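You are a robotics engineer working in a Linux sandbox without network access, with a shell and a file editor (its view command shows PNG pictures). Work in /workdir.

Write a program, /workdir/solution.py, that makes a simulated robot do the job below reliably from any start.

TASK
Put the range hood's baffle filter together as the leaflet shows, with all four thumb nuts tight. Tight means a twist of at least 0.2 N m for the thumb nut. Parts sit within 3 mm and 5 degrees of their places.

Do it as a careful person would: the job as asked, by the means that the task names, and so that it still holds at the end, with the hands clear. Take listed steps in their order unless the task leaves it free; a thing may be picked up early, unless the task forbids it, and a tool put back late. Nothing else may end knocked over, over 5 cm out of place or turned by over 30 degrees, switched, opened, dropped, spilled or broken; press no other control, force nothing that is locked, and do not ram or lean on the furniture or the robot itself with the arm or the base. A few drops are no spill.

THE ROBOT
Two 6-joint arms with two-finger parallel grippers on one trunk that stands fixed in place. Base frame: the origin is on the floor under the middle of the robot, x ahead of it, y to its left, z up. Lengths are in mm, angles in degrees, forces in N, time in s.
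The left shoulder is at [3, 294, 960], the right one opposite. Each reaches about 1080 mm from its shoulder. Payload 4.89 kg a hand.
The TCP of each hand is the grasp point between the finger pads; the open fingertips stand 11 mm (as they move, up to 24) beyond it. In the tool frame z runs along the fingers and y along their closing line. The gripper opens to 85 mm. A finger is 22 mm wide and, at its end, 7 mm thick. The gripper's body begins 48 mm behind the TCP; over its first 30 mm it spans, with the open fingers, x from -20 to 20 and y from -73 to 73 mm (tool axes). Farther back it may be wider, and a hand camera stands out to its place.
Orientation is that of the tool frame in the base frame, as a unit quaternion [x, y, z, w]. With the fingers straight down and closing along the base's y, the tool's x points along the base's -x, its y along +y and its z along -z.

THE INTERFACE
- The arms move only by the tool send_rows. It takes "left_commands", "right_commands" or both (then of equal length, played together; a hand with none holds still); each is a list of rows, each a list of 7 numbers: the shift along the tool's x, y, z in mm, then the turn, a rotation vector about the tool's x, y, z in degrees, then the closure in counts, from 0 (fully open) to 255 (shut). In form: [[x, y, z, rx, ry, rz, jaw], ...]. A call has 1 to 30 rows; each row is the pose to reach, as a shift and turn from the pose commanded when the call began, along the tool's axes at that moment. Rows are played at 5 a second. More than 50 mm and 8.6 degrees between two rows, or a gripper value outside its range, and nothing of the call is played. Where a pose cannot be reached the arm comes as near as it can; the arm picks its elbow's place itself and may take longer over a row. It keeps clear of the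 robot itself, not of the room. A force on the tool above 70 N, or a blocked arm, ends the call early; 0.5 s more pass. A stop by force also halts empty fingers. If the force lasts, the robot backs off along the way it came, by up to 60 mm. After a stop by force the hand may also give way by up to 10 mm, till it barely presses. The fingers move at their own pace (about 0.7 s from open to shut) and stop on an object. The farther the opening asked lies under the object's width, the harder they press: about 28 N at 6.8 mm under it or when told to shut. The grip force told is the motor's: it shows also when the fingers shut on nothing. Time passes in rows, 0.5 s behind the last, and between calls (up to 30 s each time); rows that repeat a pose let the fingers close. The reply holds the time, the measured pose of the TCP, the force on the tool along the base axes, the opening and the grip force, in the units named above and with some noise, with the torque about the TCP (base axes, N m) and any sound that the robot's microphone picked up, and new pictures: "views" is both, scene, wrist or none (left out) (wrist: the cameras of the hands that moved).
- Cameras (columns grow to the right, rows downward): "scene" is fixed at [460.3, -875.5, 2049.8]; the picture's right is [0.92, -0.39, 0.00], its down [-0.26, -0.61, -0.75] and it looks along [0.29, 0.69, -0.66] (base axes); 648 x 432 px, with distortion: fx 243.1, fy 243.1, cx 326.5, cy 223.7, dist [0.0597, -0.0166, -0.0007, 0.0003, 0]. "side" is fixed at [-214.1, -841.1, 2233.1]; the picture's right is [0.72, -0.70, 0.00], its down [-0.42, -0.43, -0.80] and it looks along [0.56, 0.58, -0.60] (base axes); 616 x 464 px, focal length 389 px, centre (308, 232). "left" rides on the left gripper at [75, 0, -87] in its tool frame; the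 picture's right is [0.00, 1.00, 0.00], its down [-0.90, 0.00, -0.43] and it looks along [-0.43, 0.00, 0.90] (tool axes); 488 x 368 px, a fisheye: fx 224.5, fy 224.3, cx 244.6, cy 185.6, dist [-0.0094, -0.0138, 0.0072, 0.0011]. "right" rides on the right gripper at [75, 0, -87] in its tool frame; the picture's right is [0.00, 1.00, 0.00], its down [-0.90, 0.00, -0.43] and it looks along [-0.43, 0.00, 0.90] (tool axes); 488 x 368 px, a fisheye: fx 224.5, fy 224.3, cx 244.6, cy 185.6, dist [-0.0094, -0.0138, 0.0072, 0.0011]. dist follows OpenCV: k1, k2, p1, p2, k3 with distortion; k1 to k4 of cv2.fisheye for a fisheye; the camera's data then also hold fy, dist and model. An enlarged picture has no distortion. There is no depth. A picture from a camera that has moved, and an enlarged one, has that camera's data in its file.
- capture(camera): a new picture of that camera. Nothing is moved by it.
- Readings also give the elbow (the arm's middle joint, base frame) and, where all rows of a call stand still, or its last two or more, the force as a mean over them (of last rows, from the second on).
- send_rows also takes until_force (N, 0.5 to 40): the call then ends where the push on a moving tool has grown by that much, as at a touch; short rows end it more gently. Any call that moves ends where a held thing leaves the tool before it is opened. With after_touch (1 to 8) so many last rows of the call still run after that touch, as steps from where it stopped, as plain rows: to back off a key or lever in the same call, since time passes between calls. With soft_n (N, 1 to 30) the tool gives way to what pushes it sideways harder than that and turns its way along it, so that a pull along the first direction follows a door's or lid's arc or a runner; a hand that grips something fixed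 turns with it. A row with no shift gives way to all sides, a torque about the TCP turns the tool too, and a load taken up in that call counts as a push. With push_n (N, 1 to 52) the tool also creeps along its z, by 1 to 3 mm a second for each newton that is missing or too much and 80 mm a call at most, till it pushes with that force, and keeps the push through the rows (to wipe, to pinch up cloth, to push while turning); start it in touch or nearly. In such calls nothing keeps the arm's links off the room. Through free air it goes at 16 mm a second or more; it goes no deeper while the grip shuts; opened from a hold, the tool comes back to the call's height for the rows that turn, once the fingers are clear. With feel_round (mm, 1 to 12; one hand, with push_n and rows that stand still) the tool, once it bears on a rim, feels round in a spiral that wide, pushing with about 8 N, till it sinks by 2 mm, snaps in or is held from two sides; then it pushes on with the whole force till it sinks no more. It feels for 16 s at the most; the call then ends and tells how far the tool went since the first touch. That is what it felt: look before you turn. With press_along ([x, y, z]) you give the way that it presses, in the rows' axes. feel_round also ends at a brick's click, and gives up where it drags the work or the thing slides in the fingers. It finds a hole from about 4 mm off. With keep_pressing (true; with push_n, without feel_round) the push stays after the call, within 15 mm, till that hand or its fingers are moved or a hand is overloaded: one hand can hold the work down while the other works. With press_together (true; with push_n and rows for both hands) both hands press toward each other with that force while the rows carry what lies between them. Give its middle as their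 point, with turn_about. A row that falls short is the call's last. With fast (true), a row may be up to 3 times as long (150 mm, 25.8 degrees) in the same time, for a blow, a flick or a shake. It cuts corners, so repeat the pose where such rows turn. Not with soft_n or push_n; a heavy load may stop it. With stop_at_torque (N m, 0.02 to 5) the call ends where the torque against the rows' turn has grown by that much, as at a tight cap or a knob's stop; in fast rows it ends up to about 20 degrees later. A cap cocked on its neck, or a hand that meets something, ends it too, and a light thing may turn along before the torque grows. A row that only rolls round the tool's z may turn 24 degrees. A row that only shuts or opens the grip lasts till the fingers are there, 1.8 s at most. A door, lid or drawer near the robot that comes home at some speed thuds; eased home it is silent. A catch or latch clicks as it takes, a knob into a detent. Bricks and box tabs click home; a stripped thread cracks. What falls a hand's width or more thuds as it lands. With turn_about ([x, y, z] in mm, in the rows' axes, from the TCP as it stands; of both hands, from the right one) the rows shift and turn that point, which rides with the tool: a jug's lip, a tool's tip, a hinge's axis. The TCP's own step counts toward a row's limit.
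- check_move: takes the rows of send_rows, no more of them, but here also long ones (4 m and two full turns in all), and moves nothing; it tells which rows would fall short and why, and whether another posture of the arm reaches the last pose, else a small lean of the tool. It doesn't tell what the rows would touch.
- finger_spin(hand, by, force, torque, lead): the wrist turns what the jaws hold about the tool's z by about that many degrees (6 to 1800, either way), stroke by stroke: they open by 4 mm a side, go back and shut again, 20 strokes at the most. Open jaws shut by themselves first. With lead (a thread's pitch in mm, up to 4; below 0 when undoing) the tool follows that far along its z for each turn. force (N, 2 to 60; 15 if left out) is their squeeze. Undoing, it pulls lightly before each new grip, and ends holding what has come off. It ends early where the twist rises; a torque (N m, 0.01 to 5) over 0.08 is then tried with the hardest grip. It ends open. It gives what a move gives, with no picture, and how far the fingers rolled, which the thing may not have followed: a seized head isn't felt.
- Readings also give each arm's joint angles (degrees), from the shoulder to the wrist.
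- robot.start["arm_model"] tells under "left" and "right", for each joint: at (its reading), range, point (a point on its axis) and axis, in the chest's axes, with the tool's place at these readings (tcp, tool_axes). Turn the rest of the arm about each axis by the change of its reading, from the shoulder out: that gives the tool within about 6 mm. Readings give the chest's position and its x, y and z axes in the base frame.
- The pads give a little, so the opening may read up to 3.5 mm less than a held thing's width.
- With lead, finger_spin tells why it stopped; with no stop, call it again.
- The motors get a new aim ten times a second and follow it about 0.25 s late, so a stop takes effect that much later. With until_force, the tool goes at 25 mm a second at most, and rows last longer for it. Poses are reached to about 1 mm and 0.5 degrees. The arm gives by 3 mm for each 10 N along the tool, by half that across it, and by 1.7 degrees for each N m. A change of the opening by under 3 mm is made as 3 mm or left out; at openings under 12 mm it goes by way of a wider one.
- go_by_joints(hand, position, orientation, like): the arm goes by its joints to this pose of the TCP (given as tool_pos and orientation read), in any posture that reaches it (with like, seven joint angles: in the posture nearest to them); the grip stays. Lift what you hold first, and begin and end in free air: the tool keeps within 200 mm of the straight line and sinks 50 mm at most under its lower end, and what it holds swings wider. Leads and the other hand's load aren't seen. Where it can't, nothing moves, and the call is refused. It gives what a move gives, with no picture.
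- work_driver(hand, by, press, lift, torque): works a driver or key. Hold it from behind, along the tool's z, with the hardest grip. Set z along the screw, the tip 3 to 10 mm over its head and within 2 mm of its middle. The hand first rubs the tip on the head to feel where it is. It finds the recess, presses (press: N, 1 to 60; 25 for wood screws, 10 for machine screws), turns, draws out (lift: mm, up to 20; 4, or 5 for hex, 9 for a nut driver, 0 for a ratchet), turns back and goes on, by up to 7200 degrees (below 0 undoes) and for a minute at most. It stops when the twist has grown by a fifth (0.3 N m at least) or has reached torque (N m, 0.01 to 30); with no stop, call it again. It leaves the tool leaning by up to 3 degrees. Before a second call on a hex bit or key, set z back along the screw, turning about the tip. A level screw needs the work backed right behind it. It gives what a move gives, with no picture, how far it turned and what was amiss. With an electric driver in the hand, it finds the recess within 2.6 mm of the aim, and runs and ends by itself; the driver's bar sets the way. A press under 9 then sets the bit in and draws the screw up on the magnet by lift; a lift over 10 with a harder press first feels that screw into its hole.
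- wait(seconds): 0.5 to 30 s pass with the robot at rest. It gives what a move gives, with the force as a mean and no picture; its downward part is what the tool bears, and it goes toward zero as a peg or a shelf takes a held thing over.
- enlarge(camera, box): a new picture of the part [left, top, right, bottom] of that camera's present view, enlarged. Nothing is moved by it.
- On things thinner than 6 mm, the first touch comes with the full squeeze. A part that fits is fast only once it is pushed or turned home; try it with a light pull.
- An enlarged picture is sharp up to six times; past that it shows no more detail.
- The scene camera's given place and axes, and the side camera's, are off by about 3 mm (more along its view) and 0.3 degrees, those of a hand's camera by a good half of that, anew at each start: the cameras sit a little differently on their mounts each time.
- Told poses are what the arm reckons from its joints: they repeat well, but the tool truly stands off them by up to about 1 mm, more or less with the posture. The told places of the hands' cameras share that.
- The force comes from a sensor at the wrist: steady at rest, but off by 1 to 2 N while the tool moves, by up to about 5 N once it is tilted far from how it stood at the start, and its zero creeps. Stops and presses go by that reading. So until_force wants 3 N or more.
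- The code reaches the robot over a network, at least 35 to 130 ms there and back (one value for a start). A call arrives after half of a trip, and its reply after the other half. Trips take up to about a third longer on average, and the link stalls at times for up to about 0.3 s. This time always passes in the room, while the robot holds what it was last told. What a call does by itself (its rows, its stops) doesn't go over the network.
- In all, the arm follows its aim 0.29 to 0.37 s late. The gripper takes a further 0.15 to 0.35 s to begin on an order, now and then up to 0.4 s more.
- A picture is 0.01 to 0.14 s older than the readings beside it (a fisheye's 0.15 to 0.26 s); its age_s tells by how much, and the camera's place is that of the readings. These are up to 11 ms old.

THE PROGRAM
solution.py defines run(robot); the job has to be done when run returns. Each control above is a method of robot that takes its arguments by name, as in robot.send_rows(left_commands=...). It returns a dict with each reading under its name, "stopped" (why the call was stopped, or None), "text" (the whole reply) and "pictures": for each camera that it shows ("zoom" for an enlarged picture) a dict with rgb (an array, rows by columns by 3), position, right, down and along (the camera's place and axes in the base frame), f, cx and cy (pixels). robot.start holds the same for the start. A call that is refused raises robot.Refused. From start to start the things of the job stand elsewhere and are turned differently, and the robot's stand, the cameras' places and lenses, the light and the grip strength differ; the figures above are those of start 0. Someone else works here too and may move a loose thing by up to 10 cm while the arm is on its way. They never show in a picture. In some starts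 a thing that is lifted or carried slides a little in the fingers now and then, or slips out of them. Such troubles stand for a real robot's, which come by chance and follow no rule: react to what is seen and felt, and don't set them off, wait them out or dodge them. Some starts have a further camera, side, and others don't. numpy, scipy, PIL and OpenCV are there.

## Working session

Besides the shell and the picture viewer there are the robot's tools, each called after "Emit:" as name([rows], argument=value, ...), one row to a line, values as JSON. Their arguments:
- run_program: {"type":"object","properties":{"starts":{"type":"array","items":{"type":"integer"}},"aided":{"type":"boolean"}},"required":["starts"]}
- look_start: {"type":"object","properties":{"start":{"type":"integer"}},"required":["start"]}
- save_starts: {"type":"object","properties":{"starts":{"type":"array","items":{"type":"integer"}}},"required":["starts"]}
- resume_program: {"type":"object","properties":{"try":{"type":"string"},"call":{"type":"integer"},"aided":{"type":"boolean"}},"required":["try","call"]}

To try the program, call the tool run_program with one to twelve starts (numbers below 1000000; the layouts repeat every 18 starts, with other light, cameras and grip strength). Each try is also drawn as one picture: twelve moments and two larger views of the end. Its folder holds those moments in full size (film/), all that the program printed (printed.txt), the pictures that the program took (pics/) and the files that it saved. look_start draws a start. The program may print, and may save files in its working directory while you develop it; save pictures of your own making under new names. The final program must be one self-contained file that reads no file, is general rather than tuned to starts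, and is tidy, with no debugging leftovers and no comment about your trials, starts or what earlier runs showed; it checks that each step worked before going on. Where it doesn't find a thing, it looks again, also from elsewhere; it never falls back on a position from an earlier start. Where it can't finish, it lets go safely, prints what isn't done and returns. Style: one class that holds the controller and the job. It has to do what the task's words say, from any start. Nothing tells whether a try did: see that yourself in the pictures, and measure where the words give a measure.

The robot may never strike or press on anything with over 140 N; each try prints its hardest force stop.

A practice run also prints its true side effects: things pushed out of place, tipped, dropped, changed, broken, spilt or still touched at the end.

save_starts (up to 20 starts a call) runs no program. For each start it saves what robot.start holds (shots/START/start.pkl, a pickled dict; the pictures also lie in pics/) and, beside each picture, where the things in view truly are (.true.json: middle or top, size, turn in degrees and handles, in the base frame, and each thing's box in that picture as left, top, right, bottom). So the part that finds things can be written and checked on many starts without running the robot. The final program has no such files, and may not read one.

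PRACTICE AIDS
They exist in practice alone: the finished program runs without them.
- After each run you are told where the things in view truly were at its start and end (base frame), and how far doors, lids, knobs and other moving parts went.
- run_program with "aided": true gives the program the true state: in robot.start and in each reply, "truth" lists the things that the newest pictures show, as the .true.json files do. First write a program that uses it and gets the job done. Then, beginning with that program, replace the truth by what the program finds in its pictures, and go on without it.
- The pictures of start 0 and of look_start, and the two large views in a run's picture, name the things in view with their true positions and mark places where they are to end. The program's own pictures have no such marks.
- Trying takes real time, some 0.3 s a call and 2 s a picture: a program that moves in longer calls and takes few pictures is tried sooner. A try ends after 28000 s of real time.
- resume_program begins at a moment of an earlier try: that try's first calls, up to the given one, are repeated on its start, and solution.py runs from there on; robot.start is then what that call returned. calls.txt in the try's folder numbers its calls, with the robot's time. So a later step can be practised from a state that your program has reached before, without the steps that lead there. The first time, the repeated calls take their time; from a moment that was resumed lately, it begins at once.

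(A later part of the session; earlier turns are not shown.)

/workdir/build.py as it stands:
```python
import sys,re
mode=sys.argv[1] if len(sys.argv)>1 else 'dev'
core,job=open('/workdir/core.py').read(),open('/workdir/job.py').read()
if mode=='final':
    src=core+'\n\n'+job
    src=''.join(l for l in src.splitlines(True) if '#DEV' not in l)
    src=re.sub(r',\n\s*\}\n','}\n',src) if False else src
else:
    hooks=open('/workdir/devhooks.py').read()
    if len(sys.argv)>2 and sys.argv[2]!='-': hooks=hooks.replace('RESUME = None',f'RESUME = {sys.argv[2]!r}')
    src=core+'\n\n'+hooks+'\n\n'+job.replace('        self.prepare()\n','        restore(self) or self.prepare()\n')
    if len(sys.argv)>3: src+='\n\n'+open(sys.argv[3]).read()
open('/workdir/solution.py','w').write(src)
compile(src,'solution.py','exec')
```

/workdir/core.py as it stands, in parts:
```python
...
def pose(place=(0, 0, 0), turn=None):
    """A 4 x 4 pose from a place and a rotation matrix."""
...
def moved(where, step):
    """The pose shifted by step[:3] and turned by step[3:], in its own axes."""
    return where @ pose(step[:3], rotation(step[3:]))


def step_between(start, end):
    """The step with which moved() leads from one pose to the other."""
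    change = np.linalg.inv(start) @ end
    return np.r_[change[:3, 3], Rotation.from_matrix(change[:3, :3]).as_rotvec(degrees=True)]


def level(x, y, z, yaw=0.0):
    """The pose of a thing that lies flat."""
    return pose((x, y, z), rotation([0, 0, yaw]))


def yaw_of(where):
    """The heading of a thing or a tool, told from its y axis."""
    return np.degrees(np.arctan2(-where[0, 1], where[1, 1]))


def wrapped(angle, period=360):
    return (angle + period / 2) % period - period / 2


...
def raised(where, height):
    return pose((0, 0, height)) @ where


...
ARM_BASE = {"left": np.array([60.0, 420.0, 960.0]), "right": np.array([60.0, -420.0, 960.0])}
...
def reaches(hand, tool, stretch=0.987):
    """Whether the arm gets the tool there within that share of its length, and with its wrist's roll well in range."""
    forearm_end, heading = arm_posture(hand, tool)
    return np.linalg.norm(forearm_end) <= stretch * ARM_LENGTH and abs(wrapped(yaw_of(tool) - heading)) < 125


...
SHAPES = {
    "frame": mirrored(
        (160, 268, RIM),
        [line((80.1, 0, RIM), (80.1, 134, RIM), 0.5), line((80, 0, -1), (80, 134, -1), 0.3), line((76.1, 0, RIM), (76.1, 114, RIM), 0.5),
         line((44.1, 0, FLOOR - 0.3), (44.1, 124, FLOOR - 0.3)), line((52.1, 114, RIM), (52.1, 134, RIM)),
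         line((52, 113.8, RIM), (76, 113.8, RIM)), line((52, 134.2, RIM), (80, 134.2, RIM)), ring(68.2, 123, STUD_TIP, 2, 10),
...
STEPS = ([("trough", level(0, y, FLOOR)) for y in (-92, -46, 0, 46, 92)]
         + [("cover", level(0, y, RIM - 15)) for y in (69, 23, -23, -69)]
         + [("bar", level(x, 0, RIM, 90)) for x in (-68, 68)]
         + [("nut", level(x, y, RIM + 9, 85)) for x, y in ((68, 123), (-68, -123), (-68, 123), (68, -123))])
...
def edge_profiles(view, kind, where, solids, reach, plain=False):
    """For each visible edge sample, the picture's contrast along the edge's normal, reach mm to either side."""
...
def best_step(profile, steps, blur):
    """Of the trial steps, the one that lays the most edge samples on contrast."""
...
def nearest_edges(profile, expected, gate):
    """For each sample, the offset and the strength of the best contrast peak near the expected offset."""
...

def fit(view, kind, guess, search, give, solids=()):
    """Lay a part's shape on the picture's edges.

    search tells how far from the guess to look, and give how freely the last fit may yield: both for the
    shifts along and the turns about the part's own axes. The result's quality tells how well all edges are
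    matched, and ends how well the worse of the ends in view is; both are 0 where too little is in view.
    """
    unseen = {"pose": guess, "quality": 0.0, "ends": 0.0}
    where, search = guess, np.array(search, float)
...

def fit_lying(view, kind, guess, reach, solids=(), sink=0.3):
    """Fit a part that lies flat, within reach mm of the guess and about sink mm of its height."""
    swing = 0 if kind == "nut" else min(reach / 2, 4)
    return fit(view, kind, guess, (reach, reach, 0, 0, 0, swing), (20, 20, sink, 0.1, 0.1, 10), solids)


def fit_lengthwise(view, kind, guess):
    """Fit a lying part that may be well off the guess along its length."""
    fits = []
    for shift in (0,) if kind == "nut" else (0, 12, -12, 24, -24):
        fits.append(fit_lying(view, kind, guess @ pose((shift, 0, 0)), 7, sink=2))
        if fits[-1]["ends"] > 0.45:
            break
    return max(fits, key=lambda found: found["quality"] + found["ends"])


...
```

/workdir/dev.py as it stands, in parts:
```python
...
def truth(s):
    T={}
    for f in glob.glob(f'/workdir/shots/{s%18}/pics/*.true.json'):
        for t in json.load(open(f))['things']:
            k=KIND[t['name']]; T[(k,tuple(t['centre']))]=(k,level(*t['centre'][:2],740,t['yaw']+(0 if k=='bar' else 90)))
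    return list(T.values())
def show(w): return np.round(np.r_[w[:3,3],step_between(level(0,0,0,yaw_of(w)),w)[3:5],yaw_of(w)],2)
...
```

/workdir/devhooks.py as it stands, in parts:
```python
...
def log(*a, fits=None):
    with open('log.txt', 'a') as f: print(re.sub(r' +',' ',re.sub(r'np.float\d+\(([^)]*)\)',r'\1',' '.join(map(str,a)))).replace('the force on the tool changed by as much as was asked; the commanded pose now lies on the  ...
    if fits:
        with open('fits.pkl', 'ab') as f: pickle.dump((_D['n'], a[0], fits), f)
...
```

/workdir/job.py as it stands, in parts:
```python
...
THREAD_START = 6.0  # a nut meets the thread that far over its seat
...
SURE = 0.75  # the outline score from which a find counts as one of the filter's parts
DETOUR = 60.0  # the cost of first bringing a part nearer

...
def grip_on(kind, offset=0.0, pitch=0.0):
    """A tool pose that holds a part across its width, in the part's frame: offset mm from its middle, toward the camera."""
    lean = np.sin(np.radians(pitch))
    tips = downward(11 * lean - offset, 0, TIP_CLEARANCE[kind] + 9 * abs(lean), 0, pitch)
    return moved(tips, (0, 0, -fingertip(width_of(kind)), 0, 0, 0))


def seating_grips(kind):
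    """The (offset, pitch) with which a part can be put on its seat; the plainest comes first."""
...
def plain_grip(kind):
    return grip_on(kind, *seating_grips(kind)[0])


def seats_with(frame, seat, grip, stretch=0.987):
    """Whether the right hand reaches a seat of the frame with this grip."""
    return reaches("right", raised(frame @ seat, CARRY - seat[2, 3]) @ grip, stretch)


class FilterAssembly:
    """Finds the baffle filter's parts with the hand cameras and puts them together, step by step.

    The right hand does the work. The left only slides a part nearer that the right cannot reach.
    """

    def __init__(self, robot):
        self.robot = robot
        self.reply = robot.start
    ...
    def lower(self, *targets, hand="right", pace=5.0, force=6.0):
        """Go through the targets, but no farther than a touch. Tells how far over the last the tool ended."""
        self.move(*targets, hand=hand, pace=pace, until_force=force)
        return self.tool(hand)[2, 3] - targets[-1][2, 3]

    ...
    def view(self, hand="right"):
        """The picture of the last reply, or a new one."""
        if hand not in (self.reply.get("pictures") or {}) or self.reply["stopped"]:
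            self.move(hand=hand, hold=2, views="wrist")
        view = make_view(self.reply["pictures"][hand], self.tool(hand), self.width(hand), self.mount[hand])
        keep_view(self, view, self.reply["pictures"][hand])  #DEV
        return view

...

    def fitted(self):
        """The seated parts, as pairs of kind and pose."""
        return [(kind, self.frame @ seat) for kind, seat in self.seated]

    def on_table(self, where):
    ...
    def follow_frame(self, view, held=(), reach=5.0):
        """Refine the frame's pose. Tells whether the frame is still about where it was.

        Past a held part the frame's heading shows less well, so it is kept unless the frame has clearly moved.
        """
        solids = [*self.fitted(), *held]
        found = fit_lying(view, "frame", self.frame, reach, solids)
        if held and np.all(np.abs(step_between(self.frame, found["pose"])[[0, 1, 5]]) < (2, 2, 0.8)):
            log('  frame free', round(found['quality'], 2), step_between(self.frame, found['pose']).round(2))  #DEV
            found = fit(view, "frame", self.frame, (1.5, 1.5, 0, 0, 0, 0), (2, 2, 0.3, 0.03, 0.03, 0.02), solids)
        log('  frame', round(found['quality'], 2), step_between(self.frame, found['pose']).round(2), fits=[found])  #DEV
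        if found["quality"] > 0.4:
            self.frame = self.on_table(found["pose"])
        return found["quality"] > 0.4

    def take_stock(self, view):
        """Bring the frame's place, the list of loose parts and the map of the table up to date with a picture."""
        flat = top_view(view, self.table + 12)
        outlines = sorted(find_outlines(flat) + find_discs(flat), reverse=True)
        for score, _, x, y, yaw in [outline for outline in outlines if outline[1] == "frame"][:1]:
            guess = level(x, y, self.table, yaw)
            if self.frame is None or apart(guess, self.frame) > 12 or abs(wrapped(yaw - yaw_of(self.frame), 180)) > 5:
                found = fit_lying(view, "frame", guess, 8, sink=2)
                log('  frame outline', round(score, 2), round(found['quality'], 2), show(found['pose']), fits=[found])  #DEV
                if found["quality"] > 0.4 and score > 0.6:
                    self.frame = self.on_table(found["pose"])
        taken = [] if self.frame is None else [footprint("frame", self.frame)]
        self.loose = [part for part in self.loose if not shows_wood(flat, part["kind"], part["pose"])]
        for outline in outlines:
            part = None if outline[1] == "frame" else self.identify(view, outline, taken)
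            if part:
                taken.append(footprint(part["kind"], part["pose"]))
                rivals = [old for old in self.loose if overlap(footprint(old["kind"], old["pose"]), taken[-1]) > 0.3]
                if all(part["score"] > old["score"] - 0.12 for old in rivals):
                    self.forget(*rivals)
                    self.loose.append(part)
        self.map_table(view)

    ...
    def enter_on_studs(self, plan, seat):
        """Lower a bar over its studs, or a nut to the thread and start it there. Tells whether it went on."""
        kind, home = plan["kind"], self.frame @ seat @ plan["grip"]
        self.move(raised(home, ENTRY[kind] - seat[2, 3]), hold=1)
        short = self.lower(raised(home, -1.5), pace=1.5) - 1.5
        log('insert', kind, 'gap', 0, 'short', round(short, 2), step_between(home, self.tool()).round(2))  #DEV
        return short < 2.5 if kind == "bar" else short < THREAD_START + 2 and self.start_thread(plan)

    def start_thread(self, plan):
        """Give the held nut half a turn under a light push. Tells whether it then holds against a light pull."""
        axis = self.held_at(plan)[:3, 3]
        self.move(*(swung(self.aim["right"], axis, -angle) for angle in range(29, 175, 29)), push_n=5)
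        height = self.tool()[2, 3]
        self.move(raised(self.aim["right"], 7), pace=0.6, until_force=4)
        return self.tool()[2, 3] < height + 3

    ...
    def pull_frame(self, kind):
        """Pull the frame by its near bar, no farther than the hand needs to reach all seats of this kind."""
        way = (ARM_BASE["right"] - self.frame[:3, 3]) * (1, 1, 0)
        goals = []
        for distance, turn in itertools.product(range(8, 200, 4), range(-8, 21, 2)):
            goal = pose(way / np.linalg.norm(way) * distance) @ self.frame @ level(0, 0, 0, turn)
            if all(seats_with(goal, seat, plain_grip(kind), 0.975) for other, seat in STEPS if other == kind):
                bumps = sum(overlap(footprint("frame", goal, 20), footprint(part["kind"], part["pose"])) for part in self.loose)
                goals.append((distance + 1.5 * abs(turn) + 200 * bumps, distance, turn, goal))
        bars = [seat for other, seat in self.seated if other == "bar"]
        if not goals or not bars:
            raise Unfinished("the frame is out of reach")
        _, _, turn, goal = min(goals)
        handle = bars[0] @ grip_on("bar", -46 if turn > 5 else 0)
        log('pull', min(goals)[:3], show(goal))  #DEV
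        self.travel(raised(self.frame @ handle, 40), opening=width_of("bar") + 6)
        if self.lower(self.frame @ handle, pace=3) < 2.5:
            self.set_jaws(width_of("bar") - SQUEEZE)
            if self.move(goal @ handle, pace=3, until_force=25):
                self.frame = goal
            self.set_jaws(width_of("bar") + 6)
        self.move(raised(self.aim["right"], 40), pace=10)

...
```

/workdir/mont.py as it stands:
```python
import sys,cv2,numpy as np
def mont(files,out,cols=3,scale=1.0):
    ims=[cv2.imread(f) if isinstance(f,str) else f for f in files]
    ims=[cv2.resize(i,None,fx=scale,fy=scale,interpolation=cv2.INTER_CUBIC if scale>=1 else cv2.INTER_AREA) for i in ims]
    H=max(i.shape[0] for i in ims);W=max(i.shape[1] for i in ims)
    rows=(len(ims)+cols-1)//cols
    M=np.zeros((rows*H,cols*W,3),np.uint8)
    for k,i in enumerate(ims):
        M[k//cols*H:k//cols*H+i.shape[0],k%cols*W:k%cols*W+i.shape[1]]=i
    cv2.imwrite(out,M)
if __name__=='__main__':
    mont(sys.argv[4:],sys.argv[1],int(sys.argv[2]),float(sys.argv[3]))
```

View /workdir/v/a.png

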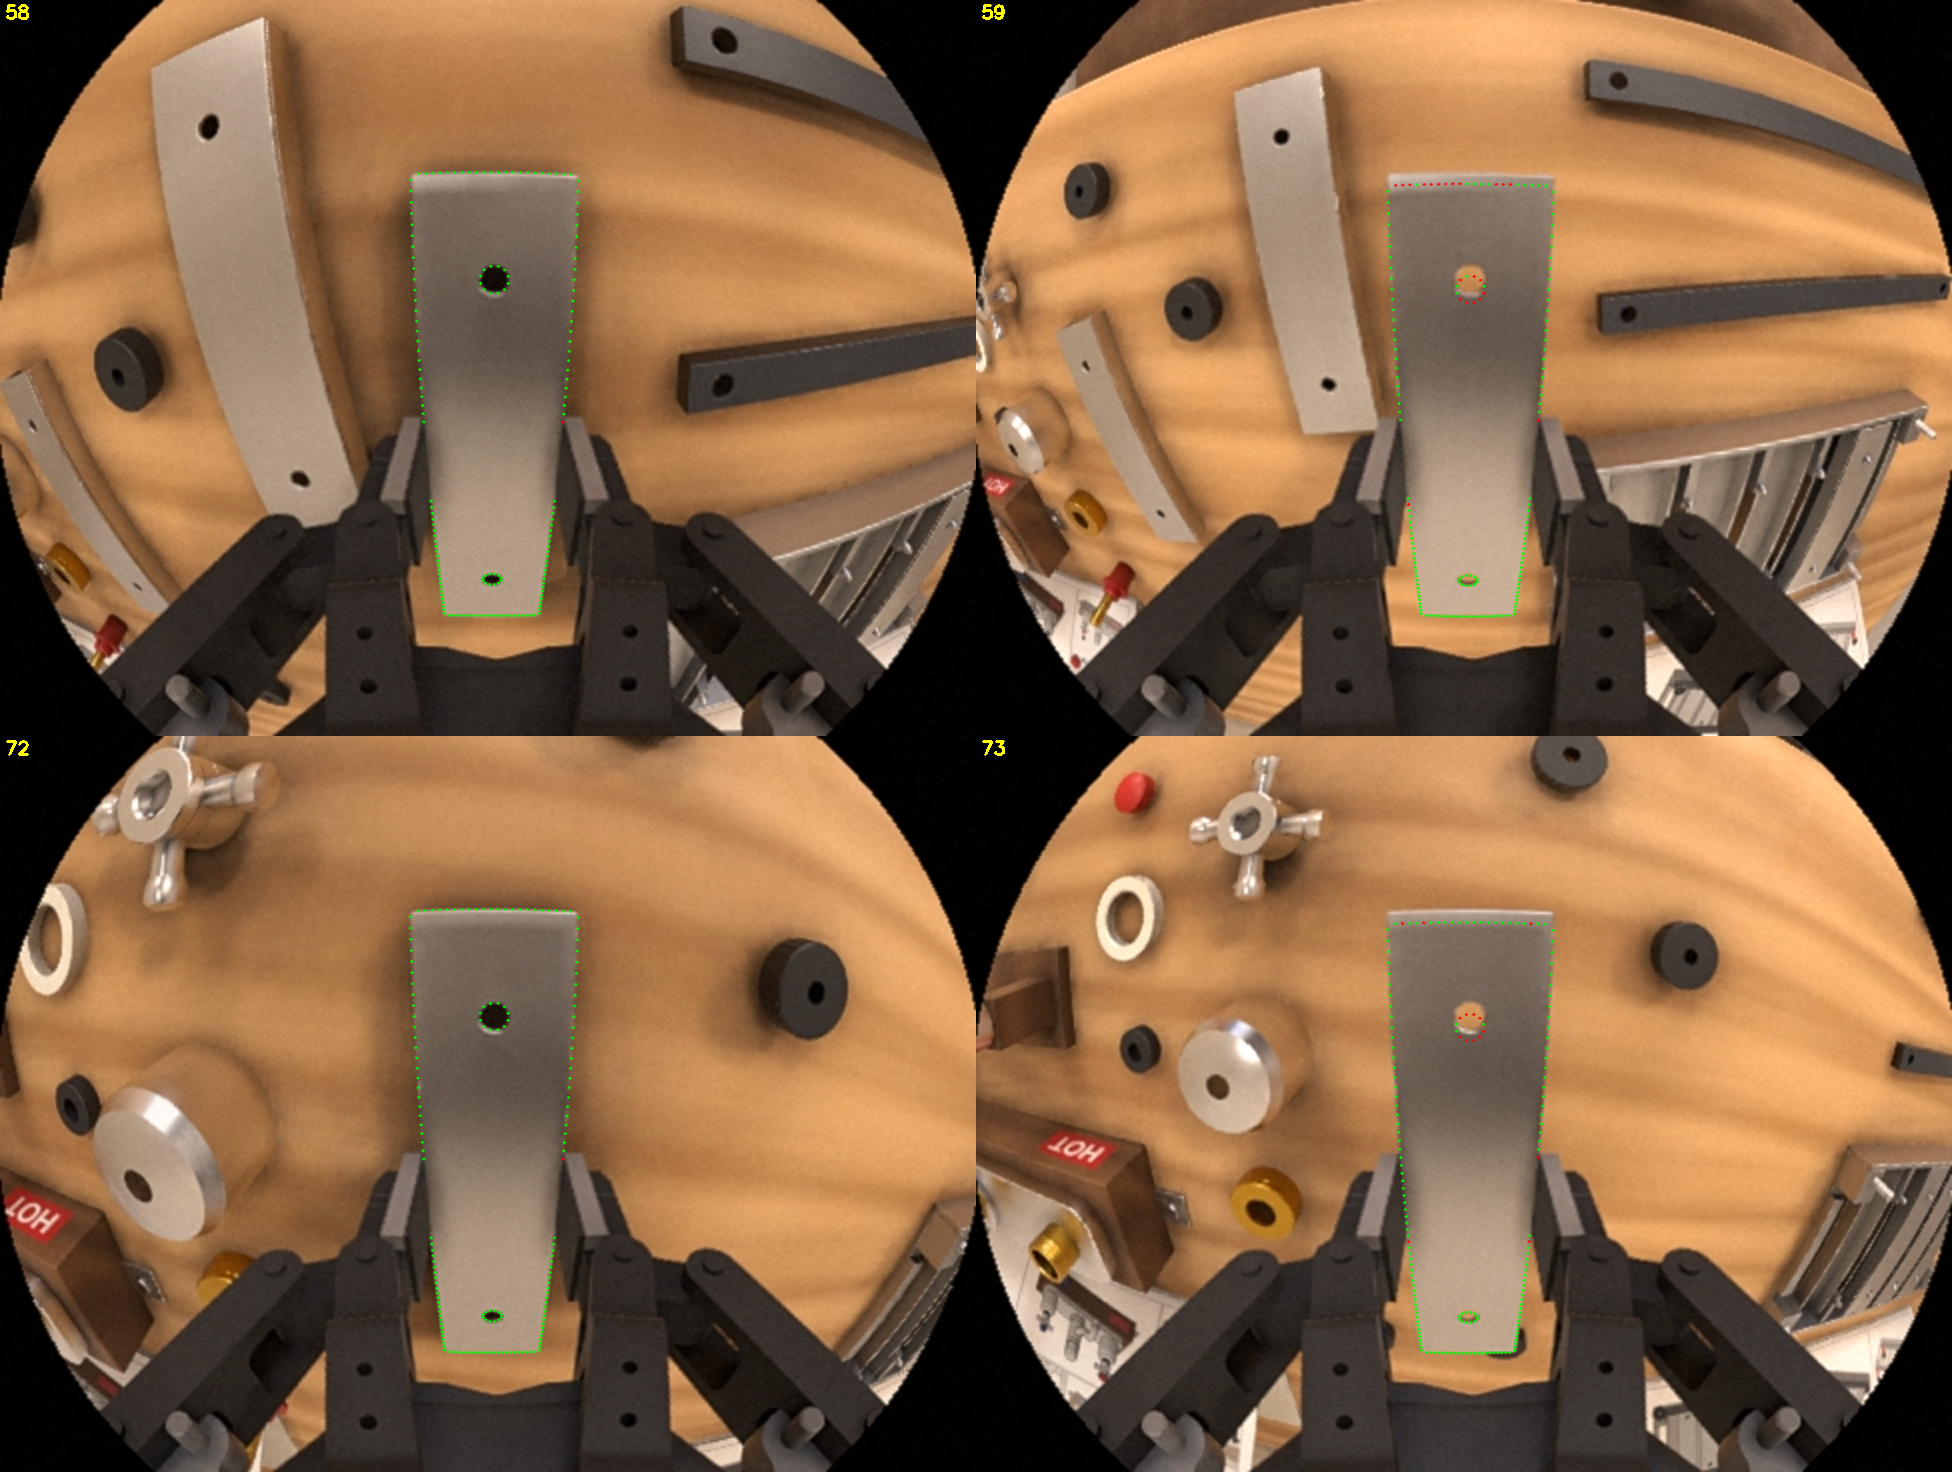

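```bash
cd /workdir && python3 - <<'EOF'
import re
s=open('core.py').read()
a=s.index('def fit(view, kind, guess'); b=s.index('def fit_lying')
s=s[:a]+'''def search_edges(view, kind, where, search, solids):
    """The pose, within the search's shifts and turns, at which a part's shape best meets the picture's edges."""
    search = np.array(search, float)
    while (reach := search[:3].max()) > 0.7:
        sweep = np.radians(search[3:].max()) * SHAPES[kind]["size"].max() / 2
        profile = edge_profiles(view, kind, where, solids, 1.5 * reach + sweep, plain=True)
        if profile is None:
            break
        steps = np.stack(np.meshgrid(*(np.linspace(-far, far, 13 if far else 1) for far in search)), -1).reshape(-1, 6)
        where = moved(where, best_step(profile, steps, reach / 8))
        search = search / 3.5
    return where


def settle(view, kind, where, guess, give, solids):
    """Draw a part's shape onto the nearest edges, as far from the guess as give lets it.

    The result's quality tells how well all edges are matched, and ends how well the worse of the ends in
    view is; both are 0 where too little is in view.
    """
    prior = 1 / np.array(give, float) ** 2
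    for gates in ((1.0, 0.7, 0.5), (0.5, 0.35, 0.3, 0.3)):
        profile = edge_profiles(view, kind, where, solids, 2.5)
        if profile is None:
            return {"pose": guess, "quality": 0.0, "ends": 0.0}
        so_far, step, slope = step_between(guess, where), np.zeros(6), profile["slope"]
        for gate in gates:
            found, score = nearest_edges(profile, slope @ step, np.hypot(gate * profile["per_mm"], 0.6))
            weight = profile["weight"] * score / (0.25 * np.hypot(profile["per_mm"], 2.5)) ** 2
            step = np.linalg.solve(slope.T @ (slope * weight[:, None]) + np.diag(prior), slope.T @ (weight * found) - prior * so_far)
        where = moved(where, step)
    ends = [score[side * profile["points"][:, 0] > SHAPES[kind]["size"][0] / 2 - 3] for side in (1, -1)]
    return {"pose": where, "quality": np.average(score, weights=profile["weight"]),
            "score": score,  #DEV
            "ends": min((end.mean() for end in ends if len(end) >= 5), default=0.0), "weight": weight,
            "points": profile["points"], "pixels": profile["pixels"] + found[:, None] * profile["normal"], "normal": profile["normal"]}


def merit(found):
    return found["quality"] + 0.3 * found["ends"]


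def fit(view, kind, guess, search, give, solids=()):
    """Lay a part's shape on the picture's edges: at the guess, or where a search finds a better match.

    search tells how far to look, and give how freely the fit may yield: both for the shifts along and the
    turns about the part's own axes.
    """
    starts = (guess, search_edges(view, kind, guess, search, solids))
    return max((settle(view, kind, start, guess, give, solids) for start in starts), key=merit)


'''+s[b:]
s=s.replace('return max(fits, key=lambda found: found["quality"] + found["ends"])','return max(fits, key=lambda found: found["quality"] + found["ends"])')
open('core.py','w').write(s)

s=open('job.py').read()
s=s.replace('''    def fitted(self):
        """The seated parts, as pairs of kind and pose."""
        return [(kind, self.frame @ seat) for kind, seat in self.seated]
''','''    def fitted(self, frame):
        """The seated parts, as pairs of kind and pose, with the frame there."""
        return [(kind, frame @ seat) for kind, seat in self.seated]
''')
s=s.replace('*self.fitted(),','*self.fitted(self.frame),')
s=s.replace('found = fit_lying(view, "frame", guess, 8, sink=2)','found = fit_lying(view, "frame", guess, 8, self.fitted(guess), sink=2)')
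s=s.replace('''        for distance, turn in itertools.product(range(8, 200, 4), range(-8, 21, 2)):
            goal = pose(way / np.linalg.norm(way) * distance) @ self.frame @ level(0, 0, 0, turn)
''','''        for distance, swing in itertools.product(range(8, 200, 2), np.linspace(-0.2, 0.5, 8)):
            turn = min(distance * swing, 18)
            goal = pose(way / np.linalg.norm(way) * distance) @ self.frame @ level(0, 0, 0, turn)
''')
s=s.replace('''        _, _, turn, goal = min(goals)
        handle = bars[0] @ grip_on("bar", -46 if turn > 5 else 0)
''','''        _, distance, turn, goal = min(goals, key=lambda entry: entry[0])
        handle = bars[0] @ grip_on("bar", -min(FRAME_DRAG_RADIUS ** 2 * np.radians(turn) / distance, 85))
''')
s=s.replace("log('pull', min(goals)[:3], show(goal))","log('pull', distance, turn, show(goal))")
s=s.replace('''DETOUR = 60.0''','''FRAME_DRAG_RADIUS = 115.0  # how far from its middle the frame rubs on the table; this sets where a pull turns it
DETOUR = 60.0''')
s=s.replace('''        short = self.lower(raised(home, -1.5), pace=1.5) - 1.5
''','''        short = self.lower(raised(home, -4), pace=1.5) - 4
''')
s=s.replace("return short < 2.5 if kind == \"bar\" else short < THREAD_START + 2 and self.start_thread(plan)","return short < THREAD_START + 2 and (kind == \"bar\" or self.start_thread(plan))")
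open('job.py','w').write(s)
EOF
grep -n "def box_points" -A4 core.py; cat job_consts.py | head; cat > t5.py <<'EOF'
from dev import *
src=open('job.py').read(); exec(src[:src.index('class FilterAssembly')])
for s in range(18):
    F=[p for k,p in truth(s) if k=='frame'][0]; F=level(*F[:3,3],wrapped(yaw_of(F),180)); out=[]
    way=(ARM_BASE['right']-F[:3,3])*(1,1,0)
    for kind in ('trough','cover','bar','nut'):
        ok=all(any(seats_with(F,seat,grip_on(kind,*h),0.984) for h in seating_grips(kind)) for k,seat in STEPS if k==kind)
        if ok: continue
        goals=[]
        for distance,swing in itertools.product(range(8,200,2),np.linspace(-.2,.5,8)):
            turn=min(distance*swing,18)
            goal=pose(way/np.linalg.norm(way)*distance)@F@level(0,0,0,turn)
            if all(seats_with(goal,seat,plain_grip(kind),.975) for k,seat in STEPS if k==kind): goals.append((distance+1.5*abs(turn),distance,round(turn,1)))
        _,d,t=min(goals)
        h=STEPS[9][1]@grip_on('bar',-min(115**2*np.radians(t)/d,85))
        out.append((kind,d,float(t),reaches('right',raised(F@h,40))))
    print(s,show(F)[[0,1,5]],out)
EOF
python3 t5.py
```

```text
144:def box_points(boxes, counts=(3, 3, 3)):
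145-    """A grid of points through each of the boxes, so many along each axis."""
146-    shares = np.array(list(itertools.product(*(np.linspace(0, 1, count) for count in counts))))
147-    return np.vstack([low + shares * (high - low) for low, high in np.asarray(boxes, float)])
148-
from core import *
src=open('/workdir/job.py').read().split('class FilterAssembly')[0]
exec(src)
0 [ 856. -181.    5.] [('nut', 18, 7.2, np.True_)]
1 [ 812. -198.   -1.] []
2 [ 886. -241.   -5.] [('nut', 32, 12.8, np.True_)]
3 [ 822. -151.    1.] [('nut', 14, 2.8, np.True_)]
4 [ 863. -177.   -0.] [('nut', 28, 11.2, np.True_)]
5 [ 847. -175.    1.] [('nut', 24, 4.8, np.True_)]
6 [ 874. -135.    1.] [('bar', 18, -0.0, np.True_), ('nut', 42, 18.0, np.True_)]
7 [ 849. -189.    5.] [('nut', 14, 4.2, np.True_)]
8 [ 817. -149.   -1.] [('nut', 12, 3.6, np.True_)]
9 [ 823. -190.    7.] []
10 [ 817. -190.    1.] []
11 [ 804. -193.    5.] []
12 [ 823. -187.   -1.] []
13 [ 858. -179.   -4.] [('nut', 30, 12.0, np.True_)]
14 [ 840. -190.   10.] []
15 [ 820. -180.   -2.] [('nut', 8, 0.8, np.True_)]
16 [ 820. -194.   -9.] [('nut', 10, 2.0, np.True_)]
17 [ 825. -193.    2.] []
```

```bash
cd /workdir && python3 build.py dev && cp core.py old/core_025.py && cp job.py old/job_025.py; df -h /workdir | tail -1; nproc
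```

```text
/dev/vda        252G  3.5G   78G   5% /
2
```

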